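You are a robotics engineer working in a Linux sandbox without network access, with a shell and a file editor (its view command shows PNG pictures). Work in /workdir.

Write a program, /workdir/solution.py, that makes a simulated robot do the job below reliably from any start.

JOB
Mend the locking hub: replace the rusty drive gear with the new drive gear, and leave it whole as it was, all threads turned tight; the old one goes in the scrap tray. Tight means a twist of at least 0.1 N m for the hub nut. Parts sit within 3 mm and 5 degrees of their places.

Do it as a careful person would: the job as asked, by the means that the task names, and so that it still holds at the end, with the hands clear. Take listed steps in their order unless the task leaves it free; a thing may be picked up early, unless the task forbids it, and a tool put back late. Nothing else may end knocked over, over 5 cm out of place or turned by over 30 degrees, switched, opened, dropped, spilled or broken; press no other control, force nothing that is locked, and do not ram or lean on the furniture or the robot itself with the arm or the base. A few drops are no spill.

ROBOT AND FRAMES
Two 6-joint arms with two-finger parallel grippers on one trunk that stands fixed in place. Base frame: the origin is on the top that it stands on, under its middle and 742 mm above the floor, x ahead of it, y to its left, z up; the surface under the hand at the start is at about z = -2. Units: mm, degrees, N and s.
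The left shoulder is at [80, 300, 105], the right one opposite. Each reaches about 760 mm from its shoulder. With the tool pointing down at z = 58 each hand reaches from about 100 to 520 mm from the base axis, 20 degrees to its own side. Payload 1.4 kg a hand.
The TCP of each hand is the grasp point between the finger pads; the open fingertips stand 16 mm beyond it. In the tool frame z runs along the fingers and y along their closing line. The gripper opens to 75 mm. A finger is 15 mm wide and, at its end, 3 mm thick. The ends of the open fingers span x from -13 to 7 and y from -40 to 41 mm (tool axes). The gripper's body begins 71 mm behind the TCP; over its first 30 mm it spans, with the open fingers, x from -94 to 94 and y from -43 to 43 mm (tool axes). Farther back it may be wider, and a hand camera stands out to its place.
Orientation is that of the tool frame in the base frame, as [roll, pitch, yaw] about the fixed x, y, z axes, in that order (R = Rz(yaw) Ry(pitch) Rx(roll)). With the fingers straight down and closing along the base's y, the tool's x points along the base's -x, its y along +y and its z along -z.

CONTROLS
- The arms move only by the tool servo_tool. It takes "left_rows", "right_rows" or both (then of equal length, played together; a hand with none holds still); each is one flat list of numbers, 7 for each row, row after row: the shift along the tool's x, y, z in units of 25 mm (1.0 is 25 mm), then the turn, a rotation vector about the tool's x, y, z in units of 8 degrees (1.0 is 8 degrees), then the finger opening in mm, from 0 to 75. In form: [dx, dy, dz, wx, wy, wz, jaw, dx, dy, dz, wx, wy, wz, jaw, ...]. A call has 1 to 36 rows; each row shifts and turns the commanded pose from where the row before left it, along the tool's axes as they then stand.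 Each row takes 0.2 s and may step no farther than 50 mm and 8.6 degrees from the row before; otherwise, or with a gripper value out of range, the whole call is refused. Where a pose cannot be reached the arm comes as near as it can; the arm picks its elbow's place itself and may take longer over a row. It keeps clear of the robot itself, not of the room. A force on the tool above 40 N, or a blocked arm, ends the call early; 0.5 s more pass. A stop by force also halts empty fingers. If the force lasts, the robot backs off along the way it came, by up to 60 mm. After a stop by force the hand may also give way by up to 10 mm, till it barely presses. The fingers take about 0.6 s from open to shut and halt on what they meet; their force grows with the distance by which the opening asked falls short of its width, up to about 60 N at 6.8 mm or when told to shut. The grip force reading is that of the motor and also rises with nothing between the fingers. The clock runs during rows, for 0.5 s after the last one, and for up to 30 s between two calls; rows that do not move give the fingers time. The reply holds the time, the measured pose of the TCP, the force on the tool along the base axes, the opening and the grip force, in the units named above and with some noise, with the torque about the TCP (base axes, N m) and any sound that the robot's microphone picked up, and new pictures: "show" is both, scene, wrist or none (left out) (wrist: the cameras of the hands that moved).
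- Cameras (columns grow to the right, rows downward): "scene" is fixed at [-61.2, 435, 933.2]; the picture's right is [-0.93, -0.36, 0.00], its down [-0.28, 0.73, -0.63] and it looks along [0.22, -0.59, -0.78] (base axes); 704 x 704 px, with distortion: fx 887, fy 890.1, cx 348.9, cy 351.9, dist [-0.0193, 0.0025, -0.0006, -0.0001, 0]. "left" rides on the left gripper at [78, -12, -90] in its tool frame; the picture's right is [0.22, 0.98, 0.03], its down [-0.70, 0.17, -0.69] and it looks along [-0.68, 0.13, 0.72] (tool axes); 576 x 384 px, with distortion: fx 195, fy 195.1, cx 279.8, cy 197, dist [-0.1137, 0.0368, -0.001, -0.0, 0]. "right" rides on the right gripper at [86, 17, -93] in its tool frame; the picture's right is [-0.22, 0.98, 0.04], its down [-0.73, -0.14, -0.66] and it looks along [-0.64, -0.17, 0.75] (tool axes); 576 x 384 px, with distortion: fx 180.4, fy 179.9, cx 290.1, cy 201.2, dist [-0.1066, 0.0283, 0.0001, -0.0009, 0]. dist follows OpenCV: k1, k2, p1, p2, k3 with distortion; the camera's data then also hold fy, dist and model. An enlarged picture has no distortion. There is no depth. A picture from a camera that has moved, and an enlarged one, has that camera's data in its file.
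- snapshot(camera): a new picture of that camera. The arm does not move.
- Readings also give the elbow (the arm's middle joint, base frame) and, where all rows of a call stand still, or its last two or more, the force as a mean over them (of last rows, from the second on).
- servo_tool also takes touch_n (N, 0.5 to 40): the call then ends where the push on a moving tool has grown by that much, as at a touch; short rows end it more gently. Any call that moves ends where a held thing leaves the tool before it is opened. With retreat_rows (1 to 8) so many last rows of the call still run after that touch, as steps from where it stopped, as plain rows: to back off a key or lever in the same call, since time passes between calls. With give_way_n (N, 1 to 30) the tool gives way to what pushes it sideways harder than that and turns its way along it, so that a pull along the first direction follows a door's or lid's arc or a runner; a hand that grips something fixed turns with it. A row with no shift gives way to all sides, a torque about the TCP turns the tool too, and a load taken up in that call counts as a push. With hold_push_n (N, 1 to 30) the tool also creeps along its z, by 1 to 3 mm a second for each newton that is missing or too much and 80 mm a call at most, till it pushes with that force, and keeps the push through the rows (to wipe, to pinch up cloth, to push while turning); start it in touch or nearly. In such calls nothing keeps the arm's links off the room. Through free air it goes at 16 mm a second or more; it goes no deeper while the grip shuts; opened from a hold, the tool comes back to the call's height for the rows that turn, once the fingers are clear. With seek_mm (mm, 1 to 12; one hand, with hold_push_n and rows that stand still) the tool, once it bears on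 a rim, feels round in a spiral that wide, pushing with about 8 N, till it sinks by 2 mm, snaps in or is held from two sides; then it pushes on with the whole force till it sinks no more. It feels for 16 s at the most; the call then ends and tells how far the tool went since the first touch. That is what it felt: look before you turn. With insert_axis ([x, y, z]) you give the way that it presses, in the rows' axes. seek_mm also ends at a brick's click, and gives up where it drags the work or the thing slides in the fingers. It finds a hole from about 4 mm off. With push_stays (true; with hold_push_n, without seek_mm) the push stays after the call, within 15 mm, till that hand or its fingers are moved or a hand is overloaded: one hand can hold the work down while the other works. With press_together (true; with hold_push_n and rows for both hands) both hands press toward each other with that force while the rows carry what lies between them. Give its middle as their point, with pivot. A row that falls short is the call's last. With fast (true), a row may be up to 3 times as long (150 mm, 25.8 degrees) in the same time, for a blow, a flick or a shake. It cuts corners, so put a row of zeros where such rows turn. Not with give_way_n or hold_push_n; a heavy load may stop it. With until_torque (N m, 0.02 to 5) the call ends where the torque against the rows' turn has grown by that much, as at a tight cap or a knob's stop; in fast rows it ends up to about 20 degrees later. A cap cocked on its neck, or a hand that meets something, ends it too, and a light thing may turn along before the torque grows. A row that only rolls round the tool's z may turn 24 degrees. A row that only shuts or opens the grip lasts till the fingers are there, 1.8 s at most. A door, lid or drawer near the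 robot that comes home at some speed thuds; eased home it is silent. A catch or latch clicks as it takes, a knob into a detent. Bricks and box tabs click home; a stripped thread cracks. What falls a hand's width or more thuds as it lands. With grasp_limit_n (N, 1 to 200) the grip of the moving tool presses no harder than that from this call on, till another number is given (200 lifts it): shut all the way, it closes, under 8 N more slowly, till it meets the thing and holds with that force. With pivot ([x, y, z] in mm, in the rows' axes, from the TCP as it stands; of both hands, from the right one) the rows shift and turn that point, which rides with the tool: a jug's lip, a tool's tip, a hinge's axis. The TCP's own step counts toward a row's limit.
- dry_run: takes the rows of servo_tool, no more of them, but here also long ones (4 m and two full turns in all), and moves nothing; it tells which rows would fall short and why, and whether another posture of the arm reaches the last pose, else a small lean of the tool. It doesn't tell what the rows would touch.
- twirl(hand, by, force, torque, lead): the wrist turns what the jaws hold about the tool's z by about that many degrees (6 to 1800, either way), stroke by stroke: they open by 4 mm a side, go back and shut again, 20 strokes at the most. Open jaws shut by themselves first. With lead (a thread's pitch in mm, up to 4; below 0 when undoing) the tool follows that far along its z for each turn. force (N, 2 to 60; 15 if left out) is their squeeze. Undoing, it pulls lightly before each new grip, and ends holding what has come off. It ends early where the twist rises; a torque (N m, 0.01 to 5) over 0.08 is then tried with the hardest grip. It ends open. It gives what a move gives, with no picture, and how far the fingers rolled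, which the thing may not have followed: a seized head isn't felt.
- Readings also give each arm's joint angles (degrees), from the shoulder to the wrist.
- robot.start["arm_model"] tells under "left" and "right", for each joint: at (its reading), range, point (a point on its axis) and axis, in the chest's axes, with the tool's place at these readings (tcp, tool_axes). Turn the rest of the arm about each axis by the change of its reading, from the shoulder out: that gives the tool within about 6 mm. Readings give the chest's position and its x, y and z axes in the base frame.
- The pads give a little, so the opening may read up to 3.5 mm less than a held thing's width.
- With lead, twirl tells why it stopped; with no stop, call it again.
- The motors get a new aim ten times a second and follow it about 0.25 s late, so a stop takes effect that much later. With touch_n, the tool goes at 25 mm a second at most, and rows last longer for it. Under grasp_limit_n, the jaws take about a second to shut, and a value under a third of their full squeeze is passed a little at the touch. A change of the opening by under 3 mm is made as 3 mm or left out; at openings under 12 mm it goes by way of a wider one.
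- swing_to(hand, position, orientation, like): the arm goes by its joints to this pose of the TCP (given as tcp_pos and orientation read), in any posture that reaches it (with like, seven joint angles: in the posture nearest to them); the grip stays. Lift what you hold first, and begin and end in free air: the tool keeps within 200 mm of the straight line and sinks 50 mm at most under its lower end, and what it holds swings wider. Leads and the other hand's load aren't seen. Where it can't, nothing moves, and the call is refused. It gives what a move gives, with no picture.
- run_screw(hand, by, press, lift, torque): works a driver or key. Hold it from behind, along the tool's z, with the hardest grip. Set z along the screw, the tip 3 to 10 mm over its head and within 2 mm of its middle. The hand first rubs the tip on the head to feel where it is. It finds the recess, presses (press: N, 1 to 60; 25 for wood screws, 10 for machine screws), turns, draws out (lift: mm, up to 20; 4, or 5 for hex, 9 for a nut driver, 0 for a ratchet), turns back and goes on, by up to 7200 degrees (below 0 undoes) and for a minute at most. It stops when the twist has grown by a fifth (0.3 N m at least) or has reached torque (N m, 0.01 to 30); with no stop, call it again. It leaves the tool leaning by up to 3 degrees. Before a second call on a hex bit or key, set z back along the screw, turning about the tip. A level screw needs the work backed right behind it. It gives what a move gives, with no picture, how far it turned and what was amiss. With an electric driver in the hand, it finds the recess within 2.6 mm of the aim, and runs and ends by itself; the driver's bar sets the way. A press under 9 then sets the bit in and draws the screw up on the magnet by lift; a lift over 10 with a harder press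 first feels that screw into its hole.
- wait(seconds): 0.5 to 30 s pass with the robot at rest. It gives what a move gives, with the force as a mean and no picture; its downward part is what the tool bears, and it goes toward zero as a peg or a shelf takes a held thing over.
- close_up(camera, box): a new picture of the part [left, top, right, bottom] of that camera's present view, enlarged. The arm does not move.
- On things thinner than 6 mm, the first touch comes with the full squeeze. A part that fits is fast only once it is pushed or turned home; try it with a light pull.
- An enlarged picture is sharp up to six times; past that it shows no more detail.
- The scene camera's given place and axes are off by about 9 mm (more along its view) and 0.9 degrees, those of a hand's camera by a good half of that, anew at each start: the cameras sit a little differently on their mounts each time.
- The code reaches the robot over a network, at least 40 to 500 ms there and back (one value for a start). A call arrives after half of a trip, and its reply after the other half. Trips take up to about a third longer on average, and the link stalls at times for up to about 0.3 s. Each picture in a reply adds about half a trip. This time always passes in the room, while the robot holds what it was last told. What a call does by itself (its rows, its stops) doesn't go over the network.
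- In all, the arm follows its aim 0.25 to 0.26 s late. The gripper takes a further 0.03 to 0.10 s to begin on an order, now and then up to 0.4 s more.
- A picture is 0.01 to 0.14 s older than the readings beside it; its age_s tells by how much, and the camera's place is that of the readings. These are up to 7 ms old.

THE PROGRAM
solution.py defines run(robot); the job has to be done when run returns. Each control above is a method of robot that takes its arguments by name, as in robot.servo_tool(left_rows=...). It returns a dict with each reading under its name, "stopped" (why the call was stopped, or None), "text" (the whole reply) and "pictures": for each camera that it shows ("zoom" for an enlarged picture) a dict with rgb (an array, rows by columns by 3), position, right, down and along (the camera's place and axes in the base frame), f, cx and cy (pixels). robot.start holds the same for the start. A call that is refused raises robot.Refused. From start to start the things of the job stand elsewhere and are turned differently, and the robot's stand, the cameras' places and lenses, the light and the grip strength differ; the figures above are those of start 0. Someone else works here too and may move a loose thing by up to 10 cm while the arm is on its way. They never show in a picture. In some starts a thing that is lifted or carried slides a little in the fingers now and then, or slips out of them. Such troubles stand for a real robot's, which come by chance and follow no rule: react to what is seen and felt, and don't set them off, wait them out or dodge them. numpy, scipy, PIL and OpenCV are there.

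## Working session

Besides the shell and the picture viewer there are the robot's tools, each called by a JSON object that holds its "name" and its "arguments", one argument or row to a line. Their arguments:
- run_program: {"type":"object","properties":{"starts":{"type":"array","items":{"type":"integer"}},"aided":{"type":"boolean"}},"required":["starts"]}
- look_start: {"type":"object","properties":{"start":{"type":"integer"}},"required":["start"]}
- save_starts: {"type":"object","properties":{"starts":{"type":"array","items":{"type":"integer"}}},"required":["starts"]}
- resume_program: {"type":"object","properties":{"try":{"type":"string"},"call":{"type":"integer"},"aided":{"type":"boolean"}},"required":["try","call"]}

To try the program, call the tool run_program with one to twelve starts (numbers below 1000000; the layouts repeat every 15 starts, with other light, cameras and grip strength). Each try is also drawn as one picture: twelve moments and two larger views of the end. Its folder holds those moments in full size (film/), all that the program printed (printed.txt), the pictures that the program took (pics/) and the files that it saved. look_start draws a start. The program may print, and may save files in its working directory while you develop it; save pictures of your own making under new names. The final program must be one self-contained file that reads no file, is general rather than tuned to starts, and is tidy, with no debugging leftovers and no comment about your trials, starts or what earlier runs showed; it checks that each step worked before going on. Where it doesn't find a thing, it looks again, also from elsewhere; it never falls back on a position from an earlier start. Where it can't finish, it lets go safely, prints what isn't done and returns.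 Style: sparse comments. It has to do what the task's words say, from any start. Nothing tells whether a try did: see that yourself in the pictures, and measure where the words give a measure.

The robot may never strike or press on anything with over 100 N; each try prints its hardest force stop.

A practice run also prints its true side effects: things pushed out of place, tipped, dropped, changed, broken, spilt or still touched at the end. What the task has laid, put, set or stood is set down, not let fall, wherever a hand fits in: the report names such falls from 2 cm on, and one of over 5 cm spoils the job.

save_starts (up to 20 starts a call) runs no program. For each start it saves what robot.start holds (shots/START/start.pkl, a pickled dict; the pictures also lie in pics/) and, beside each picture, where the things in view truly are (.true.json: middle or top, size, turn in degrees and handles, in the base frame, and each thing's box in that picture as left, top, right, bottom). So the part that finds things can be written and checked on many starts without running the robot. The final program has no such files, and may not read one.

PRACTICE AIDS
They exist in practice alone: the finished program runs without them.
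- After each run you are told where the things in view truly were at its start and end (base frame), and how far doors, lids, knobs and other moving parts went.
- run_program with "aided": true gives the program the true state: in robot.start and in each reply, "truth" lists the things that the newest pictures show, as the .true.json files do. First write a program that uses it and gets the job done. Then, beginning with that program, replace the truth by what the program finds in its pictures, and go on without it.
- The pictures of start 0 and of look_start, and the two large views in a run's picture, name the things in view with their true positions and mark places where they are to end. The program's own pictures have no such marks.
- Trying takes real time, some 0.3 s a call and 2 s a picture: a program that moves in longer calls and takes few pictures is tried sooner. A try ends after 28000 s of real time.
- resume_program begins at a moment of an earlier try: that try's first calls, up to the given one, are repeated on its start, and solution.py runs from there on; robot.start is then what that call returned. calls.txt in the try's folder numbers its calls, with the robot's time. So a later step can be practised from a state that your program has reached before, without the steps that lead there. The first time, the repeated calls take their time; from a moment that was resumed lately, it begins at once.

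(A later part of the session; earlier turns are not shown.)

```bash
cd /workdir/dev && cat src/b_models.py src/c_arm.py
```

```text
# Sizes of the hub and its parts at scale 1. Each frame has its origin under the thing's middle.
STUD_CIRCLE, STUD_TOP, STUD_ANGLES = 37., 117.2, (0, 120, 240)
BODY_TOP, CAP_TOP, NUT_HEIGHT = 53., 103., 11.
PITCH, THREAD_TOP = 1.25, 112.5
BACKWARDS = [1, 1, 1, -1, -1, -1]


def finger_edges(eye, jaw):
    outer = [[5.55, 24.2, -50.9], [5.75, 14, -26.9], [5.6, 7.77, -11.73], [5.62, 3, 15]]
    tip = [[6.38, 2.3, 14.66], [6.38, 1.1, 14.66]]
    back = [[5.6, 0, 15.3], [-5.17, 0, 15.4], [-17.3, 0, 1.9], [-31.1, .96, -13.3], [-44.9, 1.88, -28.6]]
    front = [[5.6, 0, 15.3], [5.6, 0, 2], [5.6, 2.28, -35]]
    parts = []
    for side in (1, -1):
        E = np.vstack([stroke(outer, 10), stroke(tip, 4), stroke(back if side * eye[1] < jaw / 2 else front, 8)])
        E[:, 1] += jaw / 2
        parts.append(E * [1, side, 1, side, 1, side])
    return mark(np.vstack(parts), DARK)


def finger_hulls(jaw):
    tip = [[6, 0, 15.5], [6, 3, 15.5], [-5.5, 0, 15.5], [6, 8, -12], [6, .5, -12], [-30, .5, -12]]
    root = [[6, 8, -12], [6, .5, -12], [-30, .5, -12], [6, 25, -52], [6, 25, -71], [6, 2, -71], [-80, 2, -71]]
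    hulls = [(np.array(h) + [0, jaw / 2, 0]) * [1, side, 1] for h in (tip, root) for side in (1, -1)]
    return hulls + [np.array([[x, y, z] for x in (-80, -10) for y in (-70, 70) for z in (-55, -100)])]


def hand_balls(jaw):
    back = stroke([[-4.6, 1, 15], [-17, 1, 1.5], [-44, 3, -29], [-70, 5, -58]], 5)[:, :3]
    front = stroke([[4.6, 2, 15], [4.6, 6.8, -12], [4.6, 23, -51], [-60, 23, -66]], 5)[:, :3]
    side = stroke([[-4, 2, 15], [-14, 6, -12], [-30, 21, -51]], 4)[:, :3]
    finger = np.insert(np.vstack([[[4.6, 1.5, 14.5], [-4.2, 1.5, 14.5]], back, front, side]), 3, 1, axis=1)
    body = [[x, y, -91, 22] for x in (-72, -44, -16) for y in (-24, 24)]
    body += [[20, 0, -90, 16], [50, 0, -90, 16], [-44, 0, -135, 40], [-44, 0, -180, 40]]
    return np.vstack([(finger + [0, jaw / 2, 0, 0]) * [1, way, 1, 1] for way in (1, -1)] + [body])


def hub_edges(eye, capped=True, dial=False):
    parts = [mark(outline(lambda r, z: polygon(r, z, 4, 25), [(93.5, 0), (95, 1.4), (95, 4.4), (93.5, 5.9)], eye), BLUE),
             mark(outline(lambda r, z: ring(r, z, 80), [(80.4, 6), (81.9, 7.4), (81.9, 16.5), (80.4, 18)], eye)
                  * BACKWARDS, BLUE),
             mark(ring(48, 52.45, 40), ANY, .5)]
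    parts += [mark(polygon(4, 11.7, 6, 1, polar(115.9, a)), BRIGHT) for a in range(45, 360, 90)]
    parts += [mark(ring(4.7, 46.25, 14, polar(68, a)), BRIGHT) for a in range(30, 360, 60)]
    parts += [mark(ring(2.7, STUD_TOP, 16, polar(STUD_CIRCLE, a)), BRIGHT) for a in STUD_ANGLES]
    posts = [(0, 0, 80, 8, 16), (0, 0, 47, 18, 52.4)] + [(*polar(68, a), 6.5, 18, 44) for a in range(30, 360, 60)]
    if dial:
        parts.append(mark(ring(23.8, 104.4, 40), RED, .5))
    if capped:
        posts += [(0, 0, 32, 55, 103)] + [(0, y, 7.5, 106, 124) for y in (-12, 0, 12)]
        posts += [(*polar(STUD_CIRCLE, a), 11, 55, 114) for a in STUD_ANGLES]
    else:
        posts += [(0, 0, 24, 55, 100)] + [(*polar(STUD_CIRCLE, a), 5, 55, 114) for a in STUD_ANGLES]
    return unhidden(parts, eye, posts)



def nut_edges(eye):
    flange = mark(outline(lambda r, z: ring(r, z, 30), [(8.62, .3), (8.62, 1)], eye), GOLD)
    parts = [mark(ring(6.32, NUT_HEIGHT, 30)), mark(ring(4.26, NUT_HEIGHT, 24) * BACKWARDS, GOLD),
             unhidden([flange], eye, [(0, 0, 7.3, 2, NUT_HEIGHT)])]
    for a in range(30, 390, 60):
        corner = polar(7.48, a)
        if max(polar(1, a + side) @ (eye[:2] - corner) for side in (30, -30)) > 0:
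            parts.append(mark(stroke([[*corner, 2.2], [*corner, 9.8]], 8)))
    return np.vstack(parts)


def cap_edges(eye, nuts=False):
    parts = [mark(outline(lambda r, z: ring(r, z, 50), [(23.8, 49.8), (23.8, 51.8)], eye), RED),
             mark(ring(29.7, 48.7, 50), ANY, .7),
             mark(outline(lambda r, z: oblong(5.9 + r, 15.95 + r, z, 8), [(0, 51), (0, 66.2), (-1.5, 67.7)], eye))]
    parts += [mark(flanks(9.76, 5, 47, 10, eye, polar(STUD_CIRCLE, a))) for a in STUD_ANGLES]
    posts = [(0, 0, 29, 3, 46)] + [(0, y, 4.5, 52, 66) for y in range(-10, 11, 5)]
    posts += [(*polar(STUD_CIRCLE, a), 8.8, 2, 61 if nuts else 48) for a in STUD_ANGLES]
    return unhidden(parts, eye, posts)


class Kind:
    """A sort of thing: its edge model and its solids (x, y, half length, half width, rounding, top)."""

    def __init__(self, name, edges, solids, period=360):
        self.name, self.edges, self.solids, self.period = name, edges, np.array(solids, float), period
        self.radius = (norm(self.solids[:, :2], axis=1) + norm(self.solids[:, 2:4], axis=1) + self.solids[:, 4]).max()
        self.height = self.solids[:, 5].max()


HUB = Kind("hub", hub_edges, [(0, 0, 95, 95, 0, 12), (0, 0, 0, 0, 82, 18), (0, 0, 0, 0, 48, BODY_TOP)]
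           + [(*polar(68, a), 0, 0, 6.5, 47) for a in range(30, 360, 60)]
           + [(*polar(STUD_CIRCLE, a), 0, 0, 4, STUD_TOP) for a in STUD_ANGLES])
CAP = Kind("cap", cap_edges, [(0, 0, 0, 0, 30, 50), (0, 0, 0, 0, 24, 52), (0, 0, 6, 16, 0, 68)]
           + [(*polar(STUD_CIRCLE, a), 0, 0, 10, 50) for a in STUD_ANGLES])
NUT = Kind("nut", nut_edges, [(0, 0, 0, 0, 8.7, NUT_HEIGHT)], 60)
TRAY = Kind("scrap tray", None, [(x, 0, 0, 83, 4, 29) for x in (-62, 62)] + [(0, y, 62, 0, 4, 29) for y in (-83, 83)]
            + [(0, 0, 62, 83, 0, 4)], 180)
GEAR = Kind("gear", None, [(0, 0, 0, 0, 23.5, 21)], 60)


# ---------------------------------------------------------------- arms

JOINTS = [0, 1, 3, 4, 5, 6]
FLIP = frame(w=(0, 180, 0))
TIP = 15.5


class Stuck(Exception):
    pass


def hand(p, yaw, lean=0.):
    """A tool pose with the fingers down; the camera then looks along yaw. lean swings the fingers that way."""
    return frame(p, (0, 0, yaw)) @ FLIP @ frame(w=(0, -lean, 0))


def heading(T):
    return np.degrees(np.arctan2(-T[..., 0, 1], T[..., 1, 1]))


def between(A, B, pace=25., turn=7.):
    """Even steps from pose A to pose B, without A."""
    d = gap(A, B)
    n = int(np.ceil(max(norm(d[:3]) / pace, norm(d[3:]) / turn, 1e-6)))
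    return [A @ step(d * i / n) for i in range(1, n + 1)]


class Arm:
    """One arm with its camera, and a model of where the tool truly is for what the motors read."""

    # Expected size of the joints' offsets, of their sag and of the mounting's shift and turn.
    SLACK = np.array([.7, 1, 1.2, 2, 2.5, 3.5, .5, .5, .5, 2, 2, 2, .15, .15, .5])
    # How far each joint trails its aim.
    FRICTION = np.array([.22, .36, .45, .3, .08, .35])

    def __init__(self, robot, side):
        self.robot, self.side = robot, side
        model, chest = robot.start["arm_model"][side], np.array(robot.start["chest position"])
        self.zero, self.limits = np.array(model["at"])[JOINTS], np.array(model["range"])[JOINTS]
        self.points, axes = np.array(model["point"])[JOINTS] + chest, np.array(model["axis"])[JOINTS]
        self.axes = axes / norm(axes, axis=1, keepdims=True)
        self.twists = np.zeros((6, 4, 4))
        self.twists[:, :3, :3] = np.cross(np.eye(3), self.axes[:, None])
        self.twists[:, :3, 3] = np.cross(self.points, self.axes)
        self.tool = frame(model["tcp"] + chest)
        self.tool[:3, :3] = Rotation.from_matrix(np.array(model["tool_axes"]).T).as_matrix()
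        self.base = self.points[0, :2]
        self.errors, self.rest, self.sightings = np.zeros(len(self.SLACK)), np.eye(4), []
        self.jaw, self.load = 75., None
        self.take(robot.start)
        self.aim = self.q
        self.lens = View(robot.start["pictures"][side])
        self.mount = inv(self.read) @ self.lens.told

    def take(self, reply):
        get = lambda name: np.array(reply[f"{self.side}_{name}"], float)
        self.read = frame(get("tcp_pos"))
        self.read[:3, :3] = Rotation.from_euler("xyz", get("orientation"), degrees=True).as_matrix()
        self.q = self.solve(self.read, get("joint angles")[JOINTS])[0]
        self.opening, self.force, self.torque = float(get("opening")), get("contact_force"), get("torque")
        return reply

    def chain(self, q):
        """The tool's pose and a point on and the direction of each joint's axis; q may be a stack."""
        a = np.radians(q - self.zero)[..., None, None]
        links = np.eye(4) + np.sin(a) * self.twists + (1 - np.cos(a)) * (self.twists @ self.twists)
        for i in range(1, 6):
            links[..., i, :, :] = links[..., i - 1, :, :] @ links[..., i, :, :]
        turned = lambda v: (links[..., :3, :3] @ v[..., None])[..., 0]
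        return links[..., 5, :, :] @ self.tool, turned(self.points) + links[..., :3, 3], turned(self.axes)

    def solve(self, goal, q):
        for _ in range(30):
            T, points, axes = self.chain(q)
            turn = np.cross(T[..., :3, :3], goal[..., :3, :3], axis=-2).sum(-1) / 2
            miss = np.concatenate([goal[..., :3, 3] - T[..., :3, 3], 200 * turn], -1)
            if abs(miss).max() < .005:
                break
            J = np.concatenate([np.cross(axes, T[..., None, :3, 3] - points), 200 * axes], -1)
            change = np.degrees(np.linalg.solve(J @ J.swapaxes(-1, -2) + 25 * np.eye(6), J @ miss[..., None])[..., 0])
            q = q + change / np.maximum(1, abs(change).max(-1, keepdims=True) / 25)
        return q, norm(miss, axis=-1) < .1

    def offsets(self, q, errors):
        _, points, axes = self.chain(q)
        arms = (points[..., 5:, :] + points[..., [2, 3, 5], :]) / 2 - points[..., 1:4, :]
        offsets = errors[:6] + 0 * q
        offsets[..., 1:4] -= errors[6:9] * np.cross(axes[..., 1:4, :], arms)[..., 2] / 200
        return offsets

    def truly(self, q, errors):
        return step(errors[9:15]) @ self.chain(q + self.offsets(q, errors))[0]

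    def pose_at(self, q):
        return self.truly(q, self.errors) @ self.rest

    @property
    def pose(self):
        return self.pose_at(self.q)

    @property
    def camera(self):
        return self.pose @ self.mount

    def joints_for(self, goal, spare=1.5):
        """The readings that truly put the tool at goal (may be a stack), and whether they are in range."""
        goal = inv(step(self.errors[9:15])) @ np.asarray(goal) @ inv(self.rest)
        out = bearing(np.moveaxis(goal[..., :2, 3] - self.base, -1, 0))
        q = np.array([0, 10, 100, 70, 90, 0.]) + 0 * out[..., None]
        q[..., 0], q[..., 5] = out * self.axes[0, 2], wrap(heading(goal) - out) * np.sign(self.axes[5, 2])
        bent, solved = self.solve(goal, q)
        q = bent - self.offsets(bent - self.offsets(bent, self.errors), self.errors)
        return q, solved & ((q > self.limits[:, 0] + spare) & (q < self.limits[:, 1] - spare)).all(-1)

    def follow(self, path, still=1, **options):
        """Runs through joint angles, each aimed ahead by what friction holds back. Tells why it stopped."""
        q, lead, aim, rows = self.q, self.aim - self.q, self.chain(self.aim)[0], []
        for onward in path:
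            way, q = onward - q, onward
            ease = np.where((way * lead > 0) & (abs(lead) > self.FRICTION), 2, .6)
            lead = lead + (np.sign(way) * self.FRICTION - lead) * np.minimum(1, abs(way) / ease)
            for ahead in between(aim, self.chain(q + lead)[0], 48, 25 if options.get("fast") else 8.4):
                rows.append(gap(aim, ahead))
                aim = ahead
        self.aim = q + lead
        return self.play(rows + [np.zeros(6)] * still, **options)

    def play(self, rows, **options):
        for i in range(0, len(rows), 36):
            flat = [float(x) for row in rows[i:i + 36] for x in (*row[:3] / 25, *row[3:] / 8, self.jaw)]
            reply = self.take(self.robot.servo_tool(**{f"{self.side}_rows": flat}, **options))
            if reply["stopped"] or "out of reach" in reply["text"]:
                self.aim = self.q
                return reply["stopped"] or "out of reach"
        if norm(self.force) < 3.5 and norm(self.torque) < .15:
            self.aim = self.q + np.clip(self.aim - self.q, -self.FRICTION - .3, self.FRICTION + .3)
        return None

    def move(self, *goals, pace=25., turn=7., **options):
        """Leads the tool along straight lines through true poses."""
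        poses = [self.pose]
        for goal in goals:
            poses += between(poses[-1], goal, pace, turn)
        path, fine = self.joints_for(poses[1:], spare=-2)
        if not fine.all():
            raise Stuck("a place is out of the arm's reach")
        return self.follow(path, **options)

    def settle(self, goal, within=.5, tries=6):
        for _ in range(tries):
            miss = gap(self.pose, goal)
            if norm(miss[:3]) < within and norm(miss[3:]) < .5 + within / 2:
                return True
            if self.move(goal, pace=10):
                break
        return False

    def lag(self):
        """How far the tool stands from its aim, which is a measure of how hard it presses."""
        return self.read[:3, 3] - self.chain(self.aim)[0][:3, 3]

    def relax(self):
        poses = [self.chain(self.aim)[0]]
        poses += between(poses[0], self.read, 5)
        self.aim = self.q
        self.play([gap(*pair) for pair in zip(poses, poses[1:])])

    def grip(self, jaw, force=200):
        self.jaw = float(np.clip(jaw, 0, 75))
        return self.follow([], grasp_limit_n=force)

    def seen(self, picture, fingers=True):
        view = View(picture)
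        view.pose = self.camera
        for hull in finger_hulls(self.opening) if fingers else ():
            view.cover(apply(inv(self.mount), hull))
        return view

    def look(self):
        return self.seen(self.robot.snapshot(camera=self.side)["pictures"][self.side])

    def zoom(self, points, fingers=True):
        """An enlarged picture that holds these points, as far as they are in view."""
        box = self.lens.box(apply(inv(self.camera), points))
        if box is None:
            return self.look()
        return self.seen(self.robot.close_up(camera=self.side, box=box)["pictures"]["zoom"], fingers)

    def finger_shot(self):
        half = self.opening / 2
        corners = [[x, side * y, z] for x, y, z in ((7, half, 18), (7, half + 15, -45)) for side in (1, -1)]
        view = self.zoom(apply(self.pose, corners), fingers=False)
        view.pose = inv(self.read) @ view.told
        return view, lambda eye: finger_edges(eye, 2 * half)

    def balls(self, q, jaw=None):
        """Balls (x, y, z, r) that cover the hand and the forearm at a stack of joint angles."""
        balls = np.vstack([hand_balls(self.opening if jaw is None else jaw), [*self.mount[:3, 3], 26]])
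        points = self.chain(q)[1]
        along = np.linspace(0, 1, 6)[:, None]
        links = np.concatenate([points[:, 2:3] + along * (points[:, 3:4] - points[:, 2:3]), points[:, 4:5]], 1)
        return np.concatenate([carried(self.pose_at(q), balls), np.insert(links, 3, 38, axis=2)], 1)
```

```bash
cd /workdir/dev && cat src/d_bench.py src/e_job.py
```

```text
# ---------------------------------------------------------------- the bench

CELL = 4.
CELLS = np.stack(np.meshgrid(np.arange(-400, 701, CELL), np.arange(-852, 853, CELL), indexing="ij"), -1)
# The robot's own mast and shoulders as solids (x, y, half length, half width, rounding, top, yaw).
ROBOT = np.array([(0, 0, 0, 0, 64, 60, 0), (0, 0, 0, 0, 52, 120, 0), (0, 0, 0, 0, 34, 2000, 0)]
                 + [(60, y, 0, 0, 62, 150, 0) for y in (-300, 300)], float)


class Thing:
    def __init__(self, kind, pose, size=1., name=None):
        self.kind, self.pose, self.size, self.name = kind, pose, size, name or kind.name

    @property
    def at(self):
        return self.pose[:3, 3]

    @property
    def yaw(self):
        return bearing(self.pose[:2, 0])

    def model(self, **options):
        return scaled(self.kind.edges, self.size, **options)

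    def spot(self, z, r=0., angle=0.):
        return self.pose @ frame(self.size * np.r_[polar(r, angle), z])

    def hull(self, margin=0.):
        r = self.kind.radius * self.size + margin
        return apply(self.pose, np.vstack([ring(r, z, 12)[:, :3] for z in (0, self.kind.height * self.size)]))

    def solids(self):
        S = self.kind.solids * self.size
        middles = apply(self.pose, np.c_[S[:, :2], S[:, 5]])
        return np.c_[middles[:, :2], S[:, 2:5], middles[:, 2], np.full(len(S), self.yaw)]


def beside(points, solids):
    """The level distance of each point from each solid."""
    d = points[..., None, :2] - solids[:, :2]
    c, s = polar(1, solids[:, 6])
    u = abs(d[..., 0] * c + d[..., 1] * s) - solids[:, 2]
    v = abs(d[..., 1] * c - d[..., 0] * s) - solids[:, 3]
    return np.hypot(np.maximum(u, 0), np.maximum(v, 0)) + np.minimum(np.maximum(u, v), 0) - solids[:, 4]


class Bench:
    """What stands on the table, and ways for the hands round it."""

    # Postures to pass through: distance from the shoulder, height and lean.
    PERCHES = [(220, 200, 12), (290, 200, 14), (200, 250, 26), (360, 200, 24), (420, 200, 34), (300, 270, 32)]

    def __init__(self, arms):
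        self.arms, self.things, self.level = arms, [], 0.
        self.room = np.full(CELLS.shape[:2], 100.)

    def room_at(self, points):
        """How far these points lie from anything unknown; below zero within it."""
        at = np.clip(np.round((points[..., :2] - CELLS[0, 0]) / CELL).astype(int), 0, np.array(self.room.shape) - 1)
        return self.room[at[..., 0], at[..., 1]]

    def solids(self, skip=()):
        held = [arm.load[0] for arm in self.arms if arm.load]
        return np.vstack([ROBOT] + [thing.solids() for thing in self.things if thing not in (*skip, *held)])

    def clearance(self, arm, q, jaw=None, skip=(), loaded=False):
        """The least gap round the hand at each of a stack of joint angles."""
        balls = arm.balls(q, jaw)
        if loaded and arm.load:
            thing, hold = arm.load
            hull = apply(hold @ inv(thing.pose), thing.hull(-3))
            balls = np.concatenate([balls, carried(arm.pose_at(q), np.insert(hull, 3, 5, axis=1))], 1)
        solids = self.solids(skip)
        side, above = beside(balls, solids), balls[..., 2:3] - solids[:, 5]
        gaps = (np.hypot(np.maximum(side, 0), np.maximum(above, 0)) + np.minimum(np.maximum(side, above), 0)).min(-1)
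        # Anything unknown counts as a steep heap.
        room, height = self.room_at(balls), balls[..., 2] - self.level
        gaps = np.minimum(gaps, np.maximum(room, (height - 30 + 1.5 * room) / 1.8))
        if loaded:
            gaps = np.minimum(gaps, height)
        for other in self.arms:
            if other is not arm:
                far = other.balls(other.q[None])[0]
                far = np.vstack([far[far[:, 3] > 5], [*other.pose[:3, 3], 55]])
                gaps = np.minimum(gaps, (norm(balls[..., None, :3] - far[:, :3], axis=-1) - far[:, 3] - 20).min(-1))
        return (gaps - balls[..., 3]).min(-1)

    def route(self, arm, goal):
        """A path of joint angles to goal that keeps as clear as it can."""
        perches = arm.joints_for([hand([*arm.base + (r, 0), z], 0, lean) for r, z, lean in self.PERCHES])[0]
        over = lambda q: [[]] + [[np.r_[q[0], perch[1:5], q[5]]] for perch in perches]
        found = []
        for vias in (first + last for first in over(arm.q) for last in over(goal)):
            path = [arm.q]
            for q in vias + [goal]:
                path += list(np.linspace(path[-1], q, int(np.ceil(abs((q - path[-1]) / [5, 5, 5, 5, 5, 7]).max())) + 1)[1:])
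            path = np.array(path + [goal])
            fine = np.repeat(path, 2, 0)
            fine = (fine[1:] + fine[:-1]) / 2
            gaps = self.clearance(arm, fine, max(arm.jaw, arm.opening), loaded=True)
            gone = np.r_[0, np.cumsum(norm(np.diff(arm.pose_at(fine)[:, :3, 3], axis=0), axis=1))]
            need = np.minimum(22, np.minimum(gaps[0] + .12 * gone, gaps[-1] + .12 * (gone[-1] - gone)) - 2)
            found.append((max(0, (need - gaps).max()), len(path), gaps.min() - min(3, gaps[0] - 1), path[1:]))
            if not vias and not found[0][0]:
                break
        short, _, least, path = min(found, key=lambda f: 10 * f[0] + f[1])
        if least < 0:
            raise Stuck("there is no clear way for the hand")
        return path

    def travel(self, arm, goal):
        q, fine = arm.joints_for(goal, spare=0)
        if not fine:
            raise Stuck("a place is out of the arm's reach")
        return arm.follow(self.route(arm, q))


# ---------------------------------------------------------------- the job

class Job:
    def __init__(self, robot):
        self.robot = robot
        self.arms = [Arm(robot, side) for side in ("left", "right")]
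        self.bench = Bench(self.arms)
        self.capped = True

    def steps(self):
        return [(self.survey,), (self.calibrate,), *((self.undo_nut, i) for i in range(3)), (self.lift_cap,)]

    # ---- knowing where the hand is

    def sight(self, doubt=3., dial=False):
        """Finds from the hub where the working hand truly is."""
        arm, hub = self.arm, self.hub
        model = hub.model(capped=self.capped, dial=dial)
        frames = (np.r_[ring(130, 0, 12), ring(45, 120, 12)], ring(48, 112, 12))
        shots = [(arm.zoom(apply(hub.pose, hub.size * P[:, :3])), model) for P in frames]
        rough = align(shots[:1], hub.pose, [doubt] * 3 + [.5 + doubt / 6] * 3, 200)
        fit = align(shots, rough.pose, [1, 1, 1, .5, .5, .5])
        camera = inv(fit.pose) @ arm.camera
        log("sight", round(fit.share, 2), gap(arm.pose, hub.pose @ camera @ inv(arm.mount)))
        arm.rest = inv(arm.truly(arm.q, arm.errors)) @ hub.pose @ camera @ inv(arm.mount)
        camera[:3, 3] /= hub.size
        arm.sightings.append((arm.q, camera))
        return shots[1][0]

    def refit(self, arm, landmark):
        """Explains all sightings of a level thing by errors of the arm and by that thing's place and size."""
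        q = np.array([q for q, _ in arm.sightings])

        def misses(x):
            pose, size = landmark.pose @ frame(x[15:18], (0, 0, x[18])), landmark.size + x[19] / 100
            seen = [gap(tool @ arm.mount, pose @ frame(C[:3, 3] * (size - 1)) @ C) / [.3, .3, .3, .1, .1, .1]
                    for tool, (_, C) in zip(arm.truly(q, x[:15]), arm.sightings)]
            return np.r_[np.ravel(seen), x[:15] / arm.SLACK, x[15:] / [30, 30, 10, 10, 8]]

        x = least_squares(misses, np.r_[arm.errors, np.zeros(5)], max_nfev=6).x
        arm.errors, arm.rest = x[:15], np.eye(4)
        landmark.pose, landmark.size = landmark.pose @ frame(x[15:18], (0, 0, x[18])), landmark.size + x[19] / 100
        log("refit", x[:15], landmark.at, landmark.size)

    def calibrate(self):
        arm, hub, fingers = self.arm, self.hub, []
        out = bearing(hub.at[:2] - arm.base)
        for height, yaw, lean, jaw in ((208, 0, 15, 75), (183, 65, 7, 40), (183, -65, 7, 20), (172, 0, 5, 60)):
            arm.jaw = jaw
            self.bench.travel(arm, frame(hub.at + (0, 0, height), (*polar(lean, out - 90), 0)) @ hand((0, 0, 0), out + yaw))
            fingers.append(arm.finger_shot())
            fit = align(fingers, np.eye(4), [4, 3, 4, .5, .5, .5])
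            arm.mount = inv(fit.pose) @ fingers[-1][0].pose
            log("fingers", fit.share, gap(np.eye(4), fit.pose))
            self.sight(6 if arm.sightings else 15, dial=not arm.sightings)
            self.refit(arm, hub)
        self.bench.level = hub.at[2]
        self.cap = Thing(CAP, hub.spot(BODY_TOP), hub.size)
        self.nuts = [Thing(NUT, hub.spot(CAP_TOP + 1.5, STUD_CIRCLE, a), hub.size) for a in STUD_ANGLES]
        self.bench.things += [self.cap, *self.nuts]

    # ---- seeing the parts

    def measure(self, arm, thing, doubt, turns=(0,), **options):
        view = arm.zoom(thing.hull(2 + 2 * doubt[0]))
        shots = [(view, thing.model(**options))]
        fit = max((align(shots, thing.pose @ spin(a), doubt) for a in turns), key=lambda fit: fit.share)
        log("measure", thing.name, round(fit.share, 2), gap(thing.pose, fit.pose))
        keep(thing.name, arm, view, fit=fit.pose, guess=thing.pose, s=thing.size, hub=self.hub.pose)
        return fit

    # ---- handling

    def lower(self, arm, goal, beyond=6.):
        """Goes down to goal and on until something bears the hand; returns how far above goal that is."""
        arm.move(raised(goal, 2), pace=8)
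        for _ in range(8):
            before = arm.pose[2, 3] - goal[2, 3]
            arm.move(raised(goal, before - 5), pace=2.5)
            now = arm.pose[2, 3] - goal[2, 3]
            if before - now < 1.8 or now < -beyond:
                break
        arm.relax()
        log("lowered", now)
        return now

    def free_spot(self, arm):
        """A pose on the bare table for what this hand holds."""
        bench, (thing, hold) = self.bench, arm.load
        spots = CELLS[::3, ::3].reshape(-1, 2)
        spots = spots[abs(norm(spots - arm.base, axis=1) - 260) < 90]
        room = np.minimum(bench.room_at(spots), beside(spots, bench.solids()).min(1)) - thing.kind.radius * thing.size
        spots, room = spots[room > 15], room[room > 15]
        poses = np.array([frame([*spot, bench.level], (0, 0, bearing(spot - arm.base) + turn - heading(inv(hold))))
                          for spot in spots for turn in (-60, 0, 60)])
        q, fine = arm.joints_for(poses @ inv(hold))
        fine &= arm.joints_for(raised(poses, 70) @ inv(hold))[1]
        gaps = bench.clearance(arm, q, arm.opening + 20)
        worth = (np.minimum(np.repeat(room, 3), 45) + 2 * np.minimum(gaps, 30) - .1 * abs(q[:, 0] - arm.q[0])
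                 - .1 * abs(norm(poses[:, :2, 3] - arm.base, axis=1) - 230) - .03 * abs(q[:, 5]))
        fine &= gaps > 8
        if not fine.any():
            raise Stuck(f"there is no room to put the {thing.name} down")
        return poses[fine][np.argmax(worth[fine])]

    def park(self, arm):
        thing, hold = arm.load
        goal = self.free_spot(arm) @ inv(hold)
        self.bench.travel(arm, raised(goal, 45))
        arm.move(raised(goal, 10))
        self.lower(arm, raised(goal, 2), 14)
        self.release(arm)
        arm.move(raised(arm.pose, 25), pace=8)
        thing.pose = self.measure(arm, thing, [1.5, 1.5, 1, 1, 1, 3]).pose
        arm.move(raised(arm.pose, 30))

    def release(self, arm, by=10):
        thing, hold = arm.load
        thing.pose, arm.load = arm.pose @ hold, None
        arm.grip(arm.opening + by)

    # ---- nuts

    def on_nut(self, nut, yaw, high):
        return hand(nut.at + (0, 0, TIP + high), yaw)

    def sweep(self, nut):
        """How high to take a nut, and between which headings the hand can turn there."""
        arm = self.arm
        yaws = bearing(nut.at[:2] - arm.base) + np.arange(-130, 131, 4)
        best = (0, 0, 0, 0)
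        for high in (3.5, 4.5, 5.5, 6.5):
            q, fine = arm.joints_for([self.on_nut(nut, yaw, high) for yaw in yaws], spare=3)
            fine &= self.bench.clearance(arm, q, NUT_JAW, skip=[nut]) > .5
            ends = np.flatnonzero(np.diff(np.r_[0, fine, 0])).reshape(-1, 2) - (0, 1)
            for low, top in yaws[ends]:
                best = max(best, (min((top - low) // 60, 3) - high / 2 + (top - low) / 1000 + 9, high, low, top))
        _, high, low, top = best
        if top - low < 40:
            raise Stuck("there is no room to turn a nut")
        spare = max(0, (top - low) - max(60, min((top - low) // 60, 3) * 60) - 4) / 2
        return high, low + spare, top - spare

    def swivel(self, nut, high, yaw, rise=0., turn=7., **options):
        arm = self.arm
        out = bearing(nut.at[:2] - arm.base)
        start = out + wrap(heading(arm.pose) - out)
        shares = np.linspace(0, 1, int(abs(yaw - start) / turn) + 2)[1:]
        poses = [self.on_nut(nut, start + t * (yaw - start), high + t * rise) for t in shares]
        return arm.follow(arm.joints_for(poses)[0], **options)

    def gauge(self, nut, doubt=.7):
        """Updates the height and turn of a nut on its stud and returns that height in the hub's measure."""
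        fit = self.measure(self.arm, nut, [.4, .4, doubt, .3, .3, 8], (0, 20, 40))
        nut.pose = frame([*nut.at[:2], fit.pose[2, 3]], (0, 0, bearing(fit.pose[:2, 0])))
        return (nut.at[2] - self.hub.at[2]) / nut.size

    def undo_nut(self, index):
        arm, nut = self.arm, self.nuts[index]
        high, low, top = self.sweep(nut)
        arm.jaw = NUT_JAW
        self.bench.travel(arm, self.on_nut(nut, low + 30, 25))
        self.sight()
        height = self.gauge(nut, 1.5)
        for stroke_ in range(60):
            high, low, top = self.sweep(nut)
            start = low + (nut.yaw - low) % 60
            log("stroke", height, high, low, top, start, truth_of(self.robot, "nut")[index][:2])
            if stroke_:
                self.swivel(nut, high, start, turn=12, fast=True)
                height = self.gauge(nut)
            else:
                arm.settle(self.on_nut(nut, start, 14), 1)
            arm.settle(self.on_nut(nut, start, high), 1.2, 3)
            arm.grip(0, 30)
            rise = PITCH * nut.size * (top - start) / 360
            self.swivel(nut, high, top, rise)
            nut.pose = frame(nut.at + (0, 0, rise), (0, 0, heading(arm.pose)))
            if height + rise > THREAD_TOP - .7:
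                here = self.on_nut(nut, top, high)
                arm.move(raised(here, 7), pace=3)
                if arm.pose[2, 3] > here[2, 3] + 4:
                    break
                arm.relax()
            arm.grip(NUT_JAW)
        arm.load = nut, inv(here) @ nut.pose
        arm.move(raised(here, 22), pace=8)
        nut.pose = arm.pose @ arm.load[1]
        arm.load = nut, inv(arm.pose) @ self.measure(arm, nut, [.7, .7, .7, 1, 1, 3]).pose
        self.park(arm)

    def lift_cap(self):
        arm, cap = self.arm, self.cap
        out = bearing(cap.at[:2] - arm.base)
        yaw = out + wrap(cap.yaw + 90 - out, 180)
        grasp = hand(cap.spot(56).dot([0, 0, 0, 1])[:3], yaw, 15) @ frame((0, 0, -TIP))
        arm.jaw = 26
        self.bench.travel(arm, raised(grasp, 35))
        self.sight()
        cap.pose = self.measure(arm, cap, [.7, .7, 3, 1, 1, 1]).pose
        grasp = hand(cap.spot(56).dot([0, 0, 0, 1])[:3], yaw, 15) @ frame((0, 0, -TIP))
        arm.settle(raised(grasp, 18), 1)
        arm.settle(grasp, 1)
        arm.grip(0)
        arm.load = cap, inv(arm.pose) @ cap.pose
        for dz in (20, 45, 75):
            arm.move(raised(grasp, dz), pace=5)
            cap.pose = arm.pose @ arm.load[1]
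            arm.load = cap, inv(arm.pose) @ self.measure(arm, cap, [1, 1, 1, 2, 2, 1]).pose
            keep("lifted", arm, arm.look(), hub=self.hub.pose, s=cap.size)
        self.capped = False
        self.park(arm)


NUT_JAW = 23.
```

```bash
cd /workdir/dev && cat mk devlog.py devrun.py dv.py sk.py x_open.py x_look.py
```

```text
#!/bin/bash
# mk FROM UPTO extra...
cd /workdir/dev; (cat src/*.py devlog.py; echo "FROM=$1; UPTO=$2"; cat devrun.py "${@:3}") > ../solution.py; python3 -m py_compile ../solution.py; rm -rf ../__pycache__; date
import os, pickle, sys, time, traceback
np.set_printoptions(precision=2, suppress=True, linewidth=200, legacy='1.25')
_LOG = open('log.txt', 'w', buffering=1)
def log(*a): print(*[round(x,2) if isinstance(x,float) else x for x in a], file=_LOG)
class Spy:
    def __init__(s, robot):
        s.r = robot; s.start = robot.start; s.Refused = robot.Refused; s.n = 0; s.last = robot.start; s.truth = robot.start.get('truth')
    def __getattr__(s, name):
        def call(**k):
            o = getattr(s.r, name)(**k); s.n += 1
            s.truth = o.get('truth', s.truth)
            if 'time_s' in o and 'left_tcp_pos' in o:
                s.last = o
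                h = k.get('hand') or ('left' if 'left_rows' in k else 'right')
                extra = [l for l in o['text'].split('\n') if not l.startswith(('time_s', 'left_', 'right_', 'chest')) and 'joints allow' not in l and 'stops so far' not in l]
                opts = ' '.join(f'{a[:6]}={b}' for a, b in k.items() if not a.endswith('rows'))
                f = lambda v: ','.join(str(x) for x in v)
                log(f"   #{s.n} {name[:2]} {h[0]} {len(k.get(h+'_rows',[]))//7} {opts} t={o['time_s']:.0f} p={f(o[h+'_tcp_pos'])} o={f(o[h+'_orientation'])} F={f(o[h+'_contact_force'])} T={f(o[h+'_torque'])} j={o[h+'_opening']} g={o[h+'_grasp_force']}", *(['!!', o['stopped'] or '', *extra] if extra or o['stopped'] else []))
            return o
        return call
def truth_of(robot, name):
    return [(t['centre'], t['yaw'], t['tilt'], t['size']) for t in robot.truth or [] if name in t['name'] and 'centre' in t] + [()] * 3
_K = [0]
os.makedirs('keep', exist_ok=True)
def keep(tag, arm, v, **k):
    d = dict(tag=tag, call=SPY.n, jpg=cv2.imencode('.jpg', v.rgb, [1, 96, cv2.IMWRITE_JPEG_SAMPLING_FACTOR, cv2.IMWRITE_JPEG_SAMPLING_FACTOR_444])[1], f=v.f, c=v.c, dist=v.dist, open=cv2.imencode('.png', v.open)[1], camera=v.pose, pose=arm.pose if arm else None, jaw=arm.opening if arm else 0, truth=SPY.truth, **k)
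    pickle.dump(d, open(f'keep/{_K[0]:03d}.pkl', 'wb')); _K[0] += 1
class _P(pickle.Pickler):
    def persistent_id(s, o):
        if isinstance(o, Spy): return 'SPY'
        if isinstance(o, (Kind, type)) or callable(o):
            for n, g in globals().items():
                if g is o and (isinstance(o, Kind) or getattr(o, '__module__', '') == __name__): return n
class _U(pickle.Unpickler):
    def persistent_load(s, n): return globals()[n]
def checkpoint(job, i):
    _P(open(f'state{i}.pkl', 'wb')).dump((SPY.n, job)); log('=== step', i, 'begins after call', SPY.n, 'cpu', round(time.process_time()))
def restore(path):
    SPY.n, job = _U(open('/workdir/runs/' + path, 'rb')).load(); return job
def scene_zoom(robot,P,r,tag):
    v=View(robot.snapshot(camera='scene')['pictures']['scene']); X=apply(inv(v.told),P); u=v.project(X); h=r*v.f[0]/X[2]
    keep(tag,None,View(robot.close_up(camera='scene',box=[int(x) for x in (*(u-h),*(u+h))])['pictures']['zoom']))
def _survey(self):
    tr=self.robot.start['truth']
    nuts=np.array([t['centre'] for t in tr if t['name']=='hub nut']); cap=[t for t in tr if t['name']=='hub cap'][0]
    self.hub=Thing(HUB,frame([*nuts.mean(0)[:2],-3],[0,0,cap['yaw']+90])); b=self.bench; b.things.append(self.hub); b.level=-3
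    S=np.array([[*t['centre'][:2],t['size'][0]/2,t['size'][1]/2,0,0,t['yaw']] for t in tr if 'centre' in t and not any(k in t['name'] for k in('hub','gear','tray'))]+[[-500,0,500,2000,0,0,0]])
    b.room=beside(CELLS,S).min(-1)
    for t in tr:
        if t['name']=='scrap tray': self.tray=Thing(TRAY,frame([*t['centre'][:2],-3],[0,0,t['yaw']])); b.things.append(self.tray)
        if t['name']=='new drive gear': self.new=Thing(GEAR,frame([*t['centre'][:2],-3],[0,0,t['yaw']]),name='new gear'); b.things.append(self.new)
    self.arm=min(self.arms,key=lambda a:norm(a.base-self.hub.at[:2]))
    for a in self.arms: a.move(hand([*a.base+polar(220,a.q[0]),150],a.q[0]))
if not hasattr(Job,'survey'): Job.survey=_survey
def run(robot):
    global SPY
    SPY=Spy(robot); first=0
    if FROM: job=restore(f'{FROM[0]}/state{FROM[1]}.pkl'); first=FROM[1]
    else: job=Job(SPY)
    try:
        for i,(f,*a) in enumerate(job.steps()):
            if i<first: continue
            checkpoint(job,i)
            if i>=UPTO: break
            f(*a)
        else: checkpoint(job,i+1)
        if 'extra' in globals(): extra(job)
    except Exception:
        log(traceback.format_exc()); print(traceback.format_exc()[-600:])
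import os,pickle,glob,json,sys,time
os.environ.setdefault('OMP_NUM_THREADS','1');os.environ.setdefault('OPENBLAS_NUM_THREADS','1')
for _f in sorted(glob.glob(os.path.dirname(os.path.abspath(__file__))+'/src/*.py')): exec(compile(open(_f).read(),_f,'exec'))
np.set_printoptions(precision=2,suppress=True,linewidth=170)
def pose_r(r,h):
    T=frame(r[h+'_tcp_pos']); T[:3,:3]=Rotation.from_euler('xyz',r[h+'_orientation'],degrees=True).as_matrix(); return T
def draw(v,uvs,k=1.5,crop=None,cols=((0,255,0),(255,0,255),(255,255,0)),gain=1,txt=None):
    im=cv2.resize(np.clip(v.rgb[...,::-1]*float(gain),0,255).astype(np.uint8),None,fx=k,fy=k,interpolation=cv2.INTER_CUBIC if k>=1 else cv2.INTER_AREA)
    for uv,col in zip(uvs,cols):
        for p in uv:
            if abs(p).max()<3000: cv2.circle(im,tuple(int(x) for x in np.round(((p+.5)*k-.5)*16)),16 if k>1 else 10,col,-1,cv2.LINE_AA,4)
    if crop is not None: im=np.ascontiguousarray(im[int(crop[1]*k):int(crop[3]*k),int(crop[0]*k):int(crop[2]*k)])
    if txt: cv2.putText(im,txt,(4,16),0,.5,(0,255,255),1,cv2.LINE_AA)
    return im
def uv_of(shot,T):
    v,c,m=shot; M=inv(c)@T; uv=v.normals(M,m(inv(M)[:3,3]))[0]; return uv[v.shows(uv)]
def tile(ims,cols,out='t.png'):
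    H=max(i.shape[0] for i in ims);W=max(i.shape[1] for i in ims); m=np.zeros((-(-len(ims)//cols)*H,cols*W,3),np.uint8)
    for k,i in enumerate(ims):
        r,c=divmod(k,cols); m[r*H:r*H+i.shape[0],c*W:c*W+i.shape[1]]=i
    cv2.imwrite('/workdir/dev/'+out,m)
def truth_hub(tr):
    nuts=np.array([t['centre'] for t in tr if t['name']=='hub nut']); cap=[t for t in tr if t['name']=='hub cap'][0]
    s=np.mean(np.array(cap['size'])/[84,77,68]); z=[t for t in tr if t['name']=='scrap tray'][0]['foot_top_z'][0]
    return frame([*nuts.mean(0)[:2],z],[0,0,cap['yaw']+90]),s
def bundle(groups,G,names,prior=.5,rounds=5,sig=(2,1.5,1,.7,.6),verbose=True):
    """groups: list of dict(shots=[(view,cam,modelfn(G,eye))],T,guess,doubt). Shape derivative by nearest-sample matching."""
    from scipy.spatial import cKDTree
    for it in range(rounds):
        sg=sig[min(it,len(sig)-1)]; data=[]
        for g in groups:
            Js=[];Jg=[];off=[];val=[]
            for v,c,m in g['shots']:
                M=inv(c)@g['T']; eye=inv(M)[:3,3]; E0=m(G,eye); uv,n=v.normals(M,E0); ok=v.shows(uv)
                if ok.sum()<2: continue
                E=E0[ok];uv=uv[ok];n=n[ok]
                pl,wo=v.edges(uv,n,E[:,7].astype(int),10); off.append(pl[:,20]); val.append(wo[:,20]*E[:,6])
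                Js.append(np.stack([((v.project(apply(M@step(d),E[:,:3]))-uv)*n).sum(1) for d in 1e-3*np.eye(6)],1)*1e3)
                cols=[]
                for k in names:
                    E1=m({**G,k:G[k]+1e-4},eye)
                    P=E1[ok,:3] if len(E1)==len(E0) else E1[cKDTree(E1[:,:3]).query(E[:,:3])[1],:3]
                    dd=((v.project(apply(M,P))-uv)*n).sum(1)*1e4; cols.append(np.where(abs(dd)<100,dd,0))
                Jg.append(np.stack(cols,1))
            data.append([np.concatenate(a) for a in(Js,Jg,off,val)])
        y=np.zeros(len(names)); xs=[np.zeros(6) for g in groups]
        for inner in range(25):
            A=np.eye(len(names))/prior**2; b=np.zeros(len(names)); keep=[]
            for g,(J,Jg,off,val),x in zip(groups,data,xs):
                w=val/(1+((off-J@x-Jg@y)/sg)**2)**2/sg**2; D=np.array(g['doubt'],float)**-2
                Pm=inv(J.T*w@J+np.diag(D)); C=Jg.T*w@J; r=J.T*w@off+D*gap(g['T'],g['guess'])
                A+=Jg.T*w@Jg-C@Pm@C.T; b+=Jg.T*w@off-C@Pm@r; keep.append((Pm,C,r))
            y=np.linalg.solve(A,b); xs=[Pm@(r-C.T@y) for Pm,C,r in keep]
        for k,d in zip(names,y): G[k]=float(G[k]+d)
        sh=[]
        for g,x,(J,Jg,off,val) in zip(groups,xs,data):
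            g['T']=g['T']@step(x); sh.append(np.mean(np.exp(-.5*((off-J@x-Jg@y)/.8)**2)*(val>0)))
        if verbose: print('round',it,'share',np.round(np.mean(sh),3),'max step',np.round(abs(y).max(),2))
    print({k:round(G[k],2) for k in names}); return np.sqrt(np.diag(inv(A)))
def kept(run,tag=None):
    out=[]
    for i,f in enumerate(sorted(glob.glob(f'/workdir/runs/{run}/keep/*.pkl'))):
        k=pickle.load(open(f,'rb')); k['i']=i
        if tag and not k['tag'].startswith(tag): continue
        k['rgb']=cv2.imdecode(k['jpg'],1); C=k['camera']
        v=View(dict(rgb=k['rgb'],f=k['f'][0],fy=k['f'][1],cx=k['c'][0],cy=k['c'][1],dist=k['dist'],position=C[:3,3],right=C[:3,0],down=C[:3,1],along=C[:3,2])); v.open=cv2.imdecode(k['open'],0); k['v']=v; out.append(k)
    return out
def uv_of(shot,T):
    v,m=shot[0],shot[-1]; M=inv(v.pose if len(shot)==2 else shot[1])@T; uv=v.normals(M,m(inv(M)[:3,3]))[0]; return uv[v.shows(uv)]
from dv import *
K=kept(sys.argv[1]); sel=sys.argv[4] if len(sys.argv)>4 else ''
K=[K[i] for i in eval(sel)] if sel[:1] in('[','(') or sel.startswith('range') else [k for k in K if k['tag'].startswith(tuple(sel.split(',')))]
sc=float(sys.argv[3]); ims=[]
for d in K:
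    im=d['rgb'][...,::-1]; k=sc*384/im.shape[0]; im=cv2.resize(im,None,fx=k,fy=k,interpolation=cv2.INTER_AREA if k<1 else cv2.INTER_CUBIC); cv2.putText(im,f"{d['i']} #{d['call']} {d['tag']}",(4,16),0,.5,(0,255,255),1,cv2.LINE_AA); ims.append(im)
tile(ims,int(sys.argv[2]))
def extra(j):
    arm,hub=j.arm,j.hub; out=bearing(hub.at[:2]-arm.base); arm.jaw=75
    for h,yaw,lean,back in ((165,0,0,0),(160,60,0,0),(160,-60,0,0),(160,100,0,-30),(160,-100,0,-30),(160,0,0,-60),(170,20,25,20)):
        j.bench.travel(arm,hand(hub.at+(*polar(-back,out+yaw),h),out+yaw,lean)); j.sight()
        keep('open',arm,arm.zoom(apply(hub.pose,hub.size*np.r_[ring(30,50,12),ring(25,110,12)][:,:3])),hub=hub.pose,s=hub.size)
    scene_zoom(j.robot,hub.at+(0,0,80),60,'scene'); log(j.robot.truth)
def extra(j):
    b=j.bench
    for a in j.arms:
        inward=-np.sign(a.base[1])
        for az,turn in ((0,90),(0,-90),(-50,-90),(-50,90)):
            az*=inward; q=a.joints_for(hand([*a.base+polar(210,az),205],az,13))[0]; q[5]=turn*inward*np.sign(a.axes[5,2])
            a.follow(b.route(a,q)); keep('look',a,a.look())
    keep('scene',None,View(j.robot.snapshot(camera='scene')['pictures']['scene']))
    scene_zoom(j.robot,j.new.at+(0,0,10),70,'sgear'); scene_zoom(j.robot,j.hub.at+(0,0,30),170,'shub'); scene_zoom(j.robot,j.tray.at+(0,0,10),150,'stray')
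    j.calibrate()
    a=min(j.arms,key=lambda a:norm(a.base-j.tray.at[:2])-100*(a is j.arm)); out=bearing(j.tray.at[:2]-a.base); a.jaw=75
    for yaw in (0,50):
        try:
            b.travel(a,hand(j.tray.at+(*polar(-30,out),120),out+yaw)); keep('tray',a,a.zoom(j.tray.hull(10)),s=j.hub.size,main=a is j.arm)
        except Stuck as e: log(e)
    a=min(j.arms,key=lambda a:norm(a.base-j.new.at[:2])-100*(a is j.arm)); out=bearing(j.new.at[:2]-a.base); a.jaw=75
    for z,yaw,back in ((110,0,0),(70,0,0),(70,45,0),(70,-45,0),(80,0,-35)):
        try:
            b.travel(a,hand(j.new.at+(*polar(-back,out),z),out+yaw)); keep('gear',a,a.zoom(j.new.hull(8)),s=j.hub.size,main=a is j.arm)
        except Stuck as e: log(e)
```

```bash
cd /workdir/dev && cat fitspring.py fitnut.py && python3 sk.py 013_start0 3 1.2 open && python3 -c "
import pickle
for t in pickle.load(open('/workdir/shots/0/truth.pkl','rb')): print({k:v for k,v in t.items() if k not in('box','boxes')})
"
```

```text
from dv import *
K=kept('013_start0','open')[1:]
G=dict(R=17.8,w=1.5,z=92.5,p=4,sr=10,sz=93,cr=12.5,cz=89,kr=15.3,kz=84,kw=1.5,kb=3)
def spring(g,eye):
    a=np.arange(-16,1)*22.5; x,y=polar(g['R'],a); E=stroke(np.c_[x,y,g['z']+g['p']*a/360],3)
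    side=np.cross(E[:,3:],eye-E[:,:3]); side*=g['w']/norm(side,axis=1,keepdims=True); side=np.c_[side,0*side]
    return mark(np.vstack([E+side,(E-side)*BACKWARDS]),BRIGHT)
def shaft(g,eye):
    parts=[mark(ring(g['sr'],g['sz'],36)),mark(ring(g['cr'],g['cz'],36))]
    for a in range(0,360,60): parts.append(mark(stroke(apply(spin(a),[[12.5,-g['kb'],g['kz']],[g['kr'],-g['kw'],g['kz']],[g['kr'],g['kw'],g['kz']],[12.5,g['kb'],g['kz']]]),4),BRIGHT))
    return unhidden(parts,eye,[(0,0,g['cr']-.3,50,g['cz']-.1)])
for k in K:
    C=inv(k['hub'])@k['v'].pose; C[:3,3]/=k['s']; k['v'].pose=C
res=[]
for m,angs,d,names in((spring,range(0,360,15),[.7,.7,1.5,.01,.01,8],'R w z p'),(shaft,range(0,60,10),[.1,.1,2,.01,.01,5],'sr sz cr cz kr kz kw kb')):
    fs=[align([(k['v'],lambda e:m(G,e)) for k in K],spin(a),d,20) for a in angs]; print([(round(bearing(f.pose[:2,0])),round(float(f.share),2)) for f in fs])
    f=max(fs,key=lambda f:f.share); print(f.pose[:3,3])
    for n in names.split():
        if n[-1]=='z': G[n]+=f.pose[2,3]
    f.pose[2,3]=0
    g=dict(shots=[(k['v'],k['v'].pose,m) for k in K],T=f.pose,guess=f.pose,doubt=[1,1,.001,.001,.001,3])
    bundle([g],G,names.split(),prior=1,rounds=8,sig=(4,3,2,2,1,.7),verbose=False); print(gap(np.eye(4),g['T'])); res.append((m,g['T']))
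tile([draw(k['v'],[uv_of((k['v'],lambda e:m(G,e)),T) for m,T in res],2.3,(170,90,410,320)) for k in K],3)
from dv import *
H2=pickle.load(open('hub2.pkl','rb'))
G=dict(tr=6.6,br=4.3,af=7,fr=8.75,f0=0,f1=1.2,h0=2.2,h1=10)
def nut(g,eye):
    parts=[mark(ring(g['tr'],11,30),ANY),mark(ring(g['br'],11,24)*BACKWARDS,GOLD)]
    low=[mark(outline(lambda r,z:ring(r,z,30),[(g['fr'],g['f0']),(g['fr'],g['f1'])],eye),GOLD)]
    for a in range(30,390,60):
        c=polar(g['af']/np.cos(np.pi/6),a)
        if max(polar(1,a+30)@(eye[:2]-c),polar(1,a-30)@(eye[:2]-c))>0: parts.append(mark(stroke([[*c,g['h0']],[*c,g['h1']]],6)))
    parts.append(unhidden(low,eye,[(0,0,7.8,2,11)]))
    return np.vstack(parts)
if __name__=='__main__':
  groups=[];k=0
  for st in (0,1,4,8,14,18):
    d=pickle.load(open(f'../runs/005_start{st}/data.pkl','rb')); P={p['tag']:p for p in d['pics']}
    shots=[]
    for i in range(10):
        shots.append((View(P['top'+str(i)]['pic']),inv(H2[k][4]),nut)); k+=1
    H,s=truth_hub(d['start']['truth'])
    print(sorted([(round(bearing(apply(inv(H),t['centre']))%360),round((t['yaw']-bearing(H[:2,0])+30)%60)) for t in d['start']['truth'] if t['name']=='hub nut']))
    for a in STUD_ANGLES:
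        fs=[align([(v,c,lambda e:nut(G,e)) for v,c,_ in shots],frame([*polar(37,a),105.5],(0,0,ph)),[.3,.3,1.5,.01,.01,12]) for ph in (0,20,40)]
        f=max(fs,key=lambda f:f.share); print(st,a,[(round(bearing(f.pose[:2,0])%60),round(f.share,2)) for f in fs],f.pose[2,3])
        groups.append(dict(shots=shots,T=f.pose,guess=f.pose,doubt=[1,1,1,.01,.01,3]))
  print(bundle(groups,G,[k for k in G if k[0]!='h'],prior=1,rounds=5,sig=(2,2,1,.7)))
  print(np.array([g['T'][2,3] for g in groups]))
  ims=[]
  for g in groups[:12:4]:
    for i in (0,2,3,5,7,9):
        uv=uv_of((*g['shots'][i][:2],lambda e:nut(G,e)),g['T']); c=uv.mean(0); ims.append(draw(g['shots'][i][0],[uv],2.5,np.clip(np.r_[c-50,c+50],0,999)))
  tile(ims,6)
{'name': 'new drive gear', 'centre': [131.0, -8.0, 8.0], 'size': [45.0, 44.0, 20.0], 'yaw': -134.0, 'tilt': 0, 'foot_top_z': [-2.0, 18.0]}
{'name': 'hub cap', 'centre': [184.0, -167.0, 83.0], 'size': [80.0, 73.0, 65.0], 'yaw': -95.0, 'tilt': 0, 'foot_top_z': [50.0, 115.0]}
{'name': 'hub nut', 'centre': [211.0, -169.0, 106.0], 'size': [17.0, 17.0, 11.0], 'yaw': -41.0, 'tilt': 0, 'foot_top_z': [101.0, 111.0]}
{'name': 'hub nut', 'centre': [161.0, -134.0, 105.0], 'size': [17.0, 17.0, 11.0], 'yaw': -137.0, 'tilt': 0, 'foot_top_z': [99.0, 110.0]}
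{'name': 'hub nut', 'centre': [156.0, -195.0, 105.0], 'size': [17.0, 17.0, 11.0], 'yaw': -49.0, 'tilt': 0, 'foot_top_z': [100.0, 110.0]}
{'name': 'brake cleaner can', 'centre': [576.0, 336.0, 91.0], 'size': [63.0, 61.0, 186.0], 'yaw': -70.0, 'tilt': 0, 'foot_top_z': [-2.0, 184.0]}
{'name': 'leaflet', 'centre': [492.0, -107.0, 128.0], 'size': [411.0, 189.0, 260.0], 'yaw': -90.0, 'tilt': 0, 'foot_top_z': [-2.0, 258.0]}
{'name': 'scrap tray', 'centre': [239.0, -418.0, 13.0], 'size': [138.0, 158.0, 30.0], 'yaw': -100.0, 'tilt': 0, 'foot_top_z': [-2.0, 28.0]}
{'name': 'washer rest', 'centre': [306.0, -22.0, 10.0], 'size': [57.0, 57.0, 24.0], 'yaw': -119.0, 'tilt': 0, 'foot_top_z': [-2.0, 22.0]}
{'name': 'oxygen sensor box', 'centre': [787.0, 283.0, 27.0], 'size': [59.0, 129.0, 59.0], 'yaw': 107.0, 'tilt': 0, 'foot_top_z': [-2.0, 57.0]}
```

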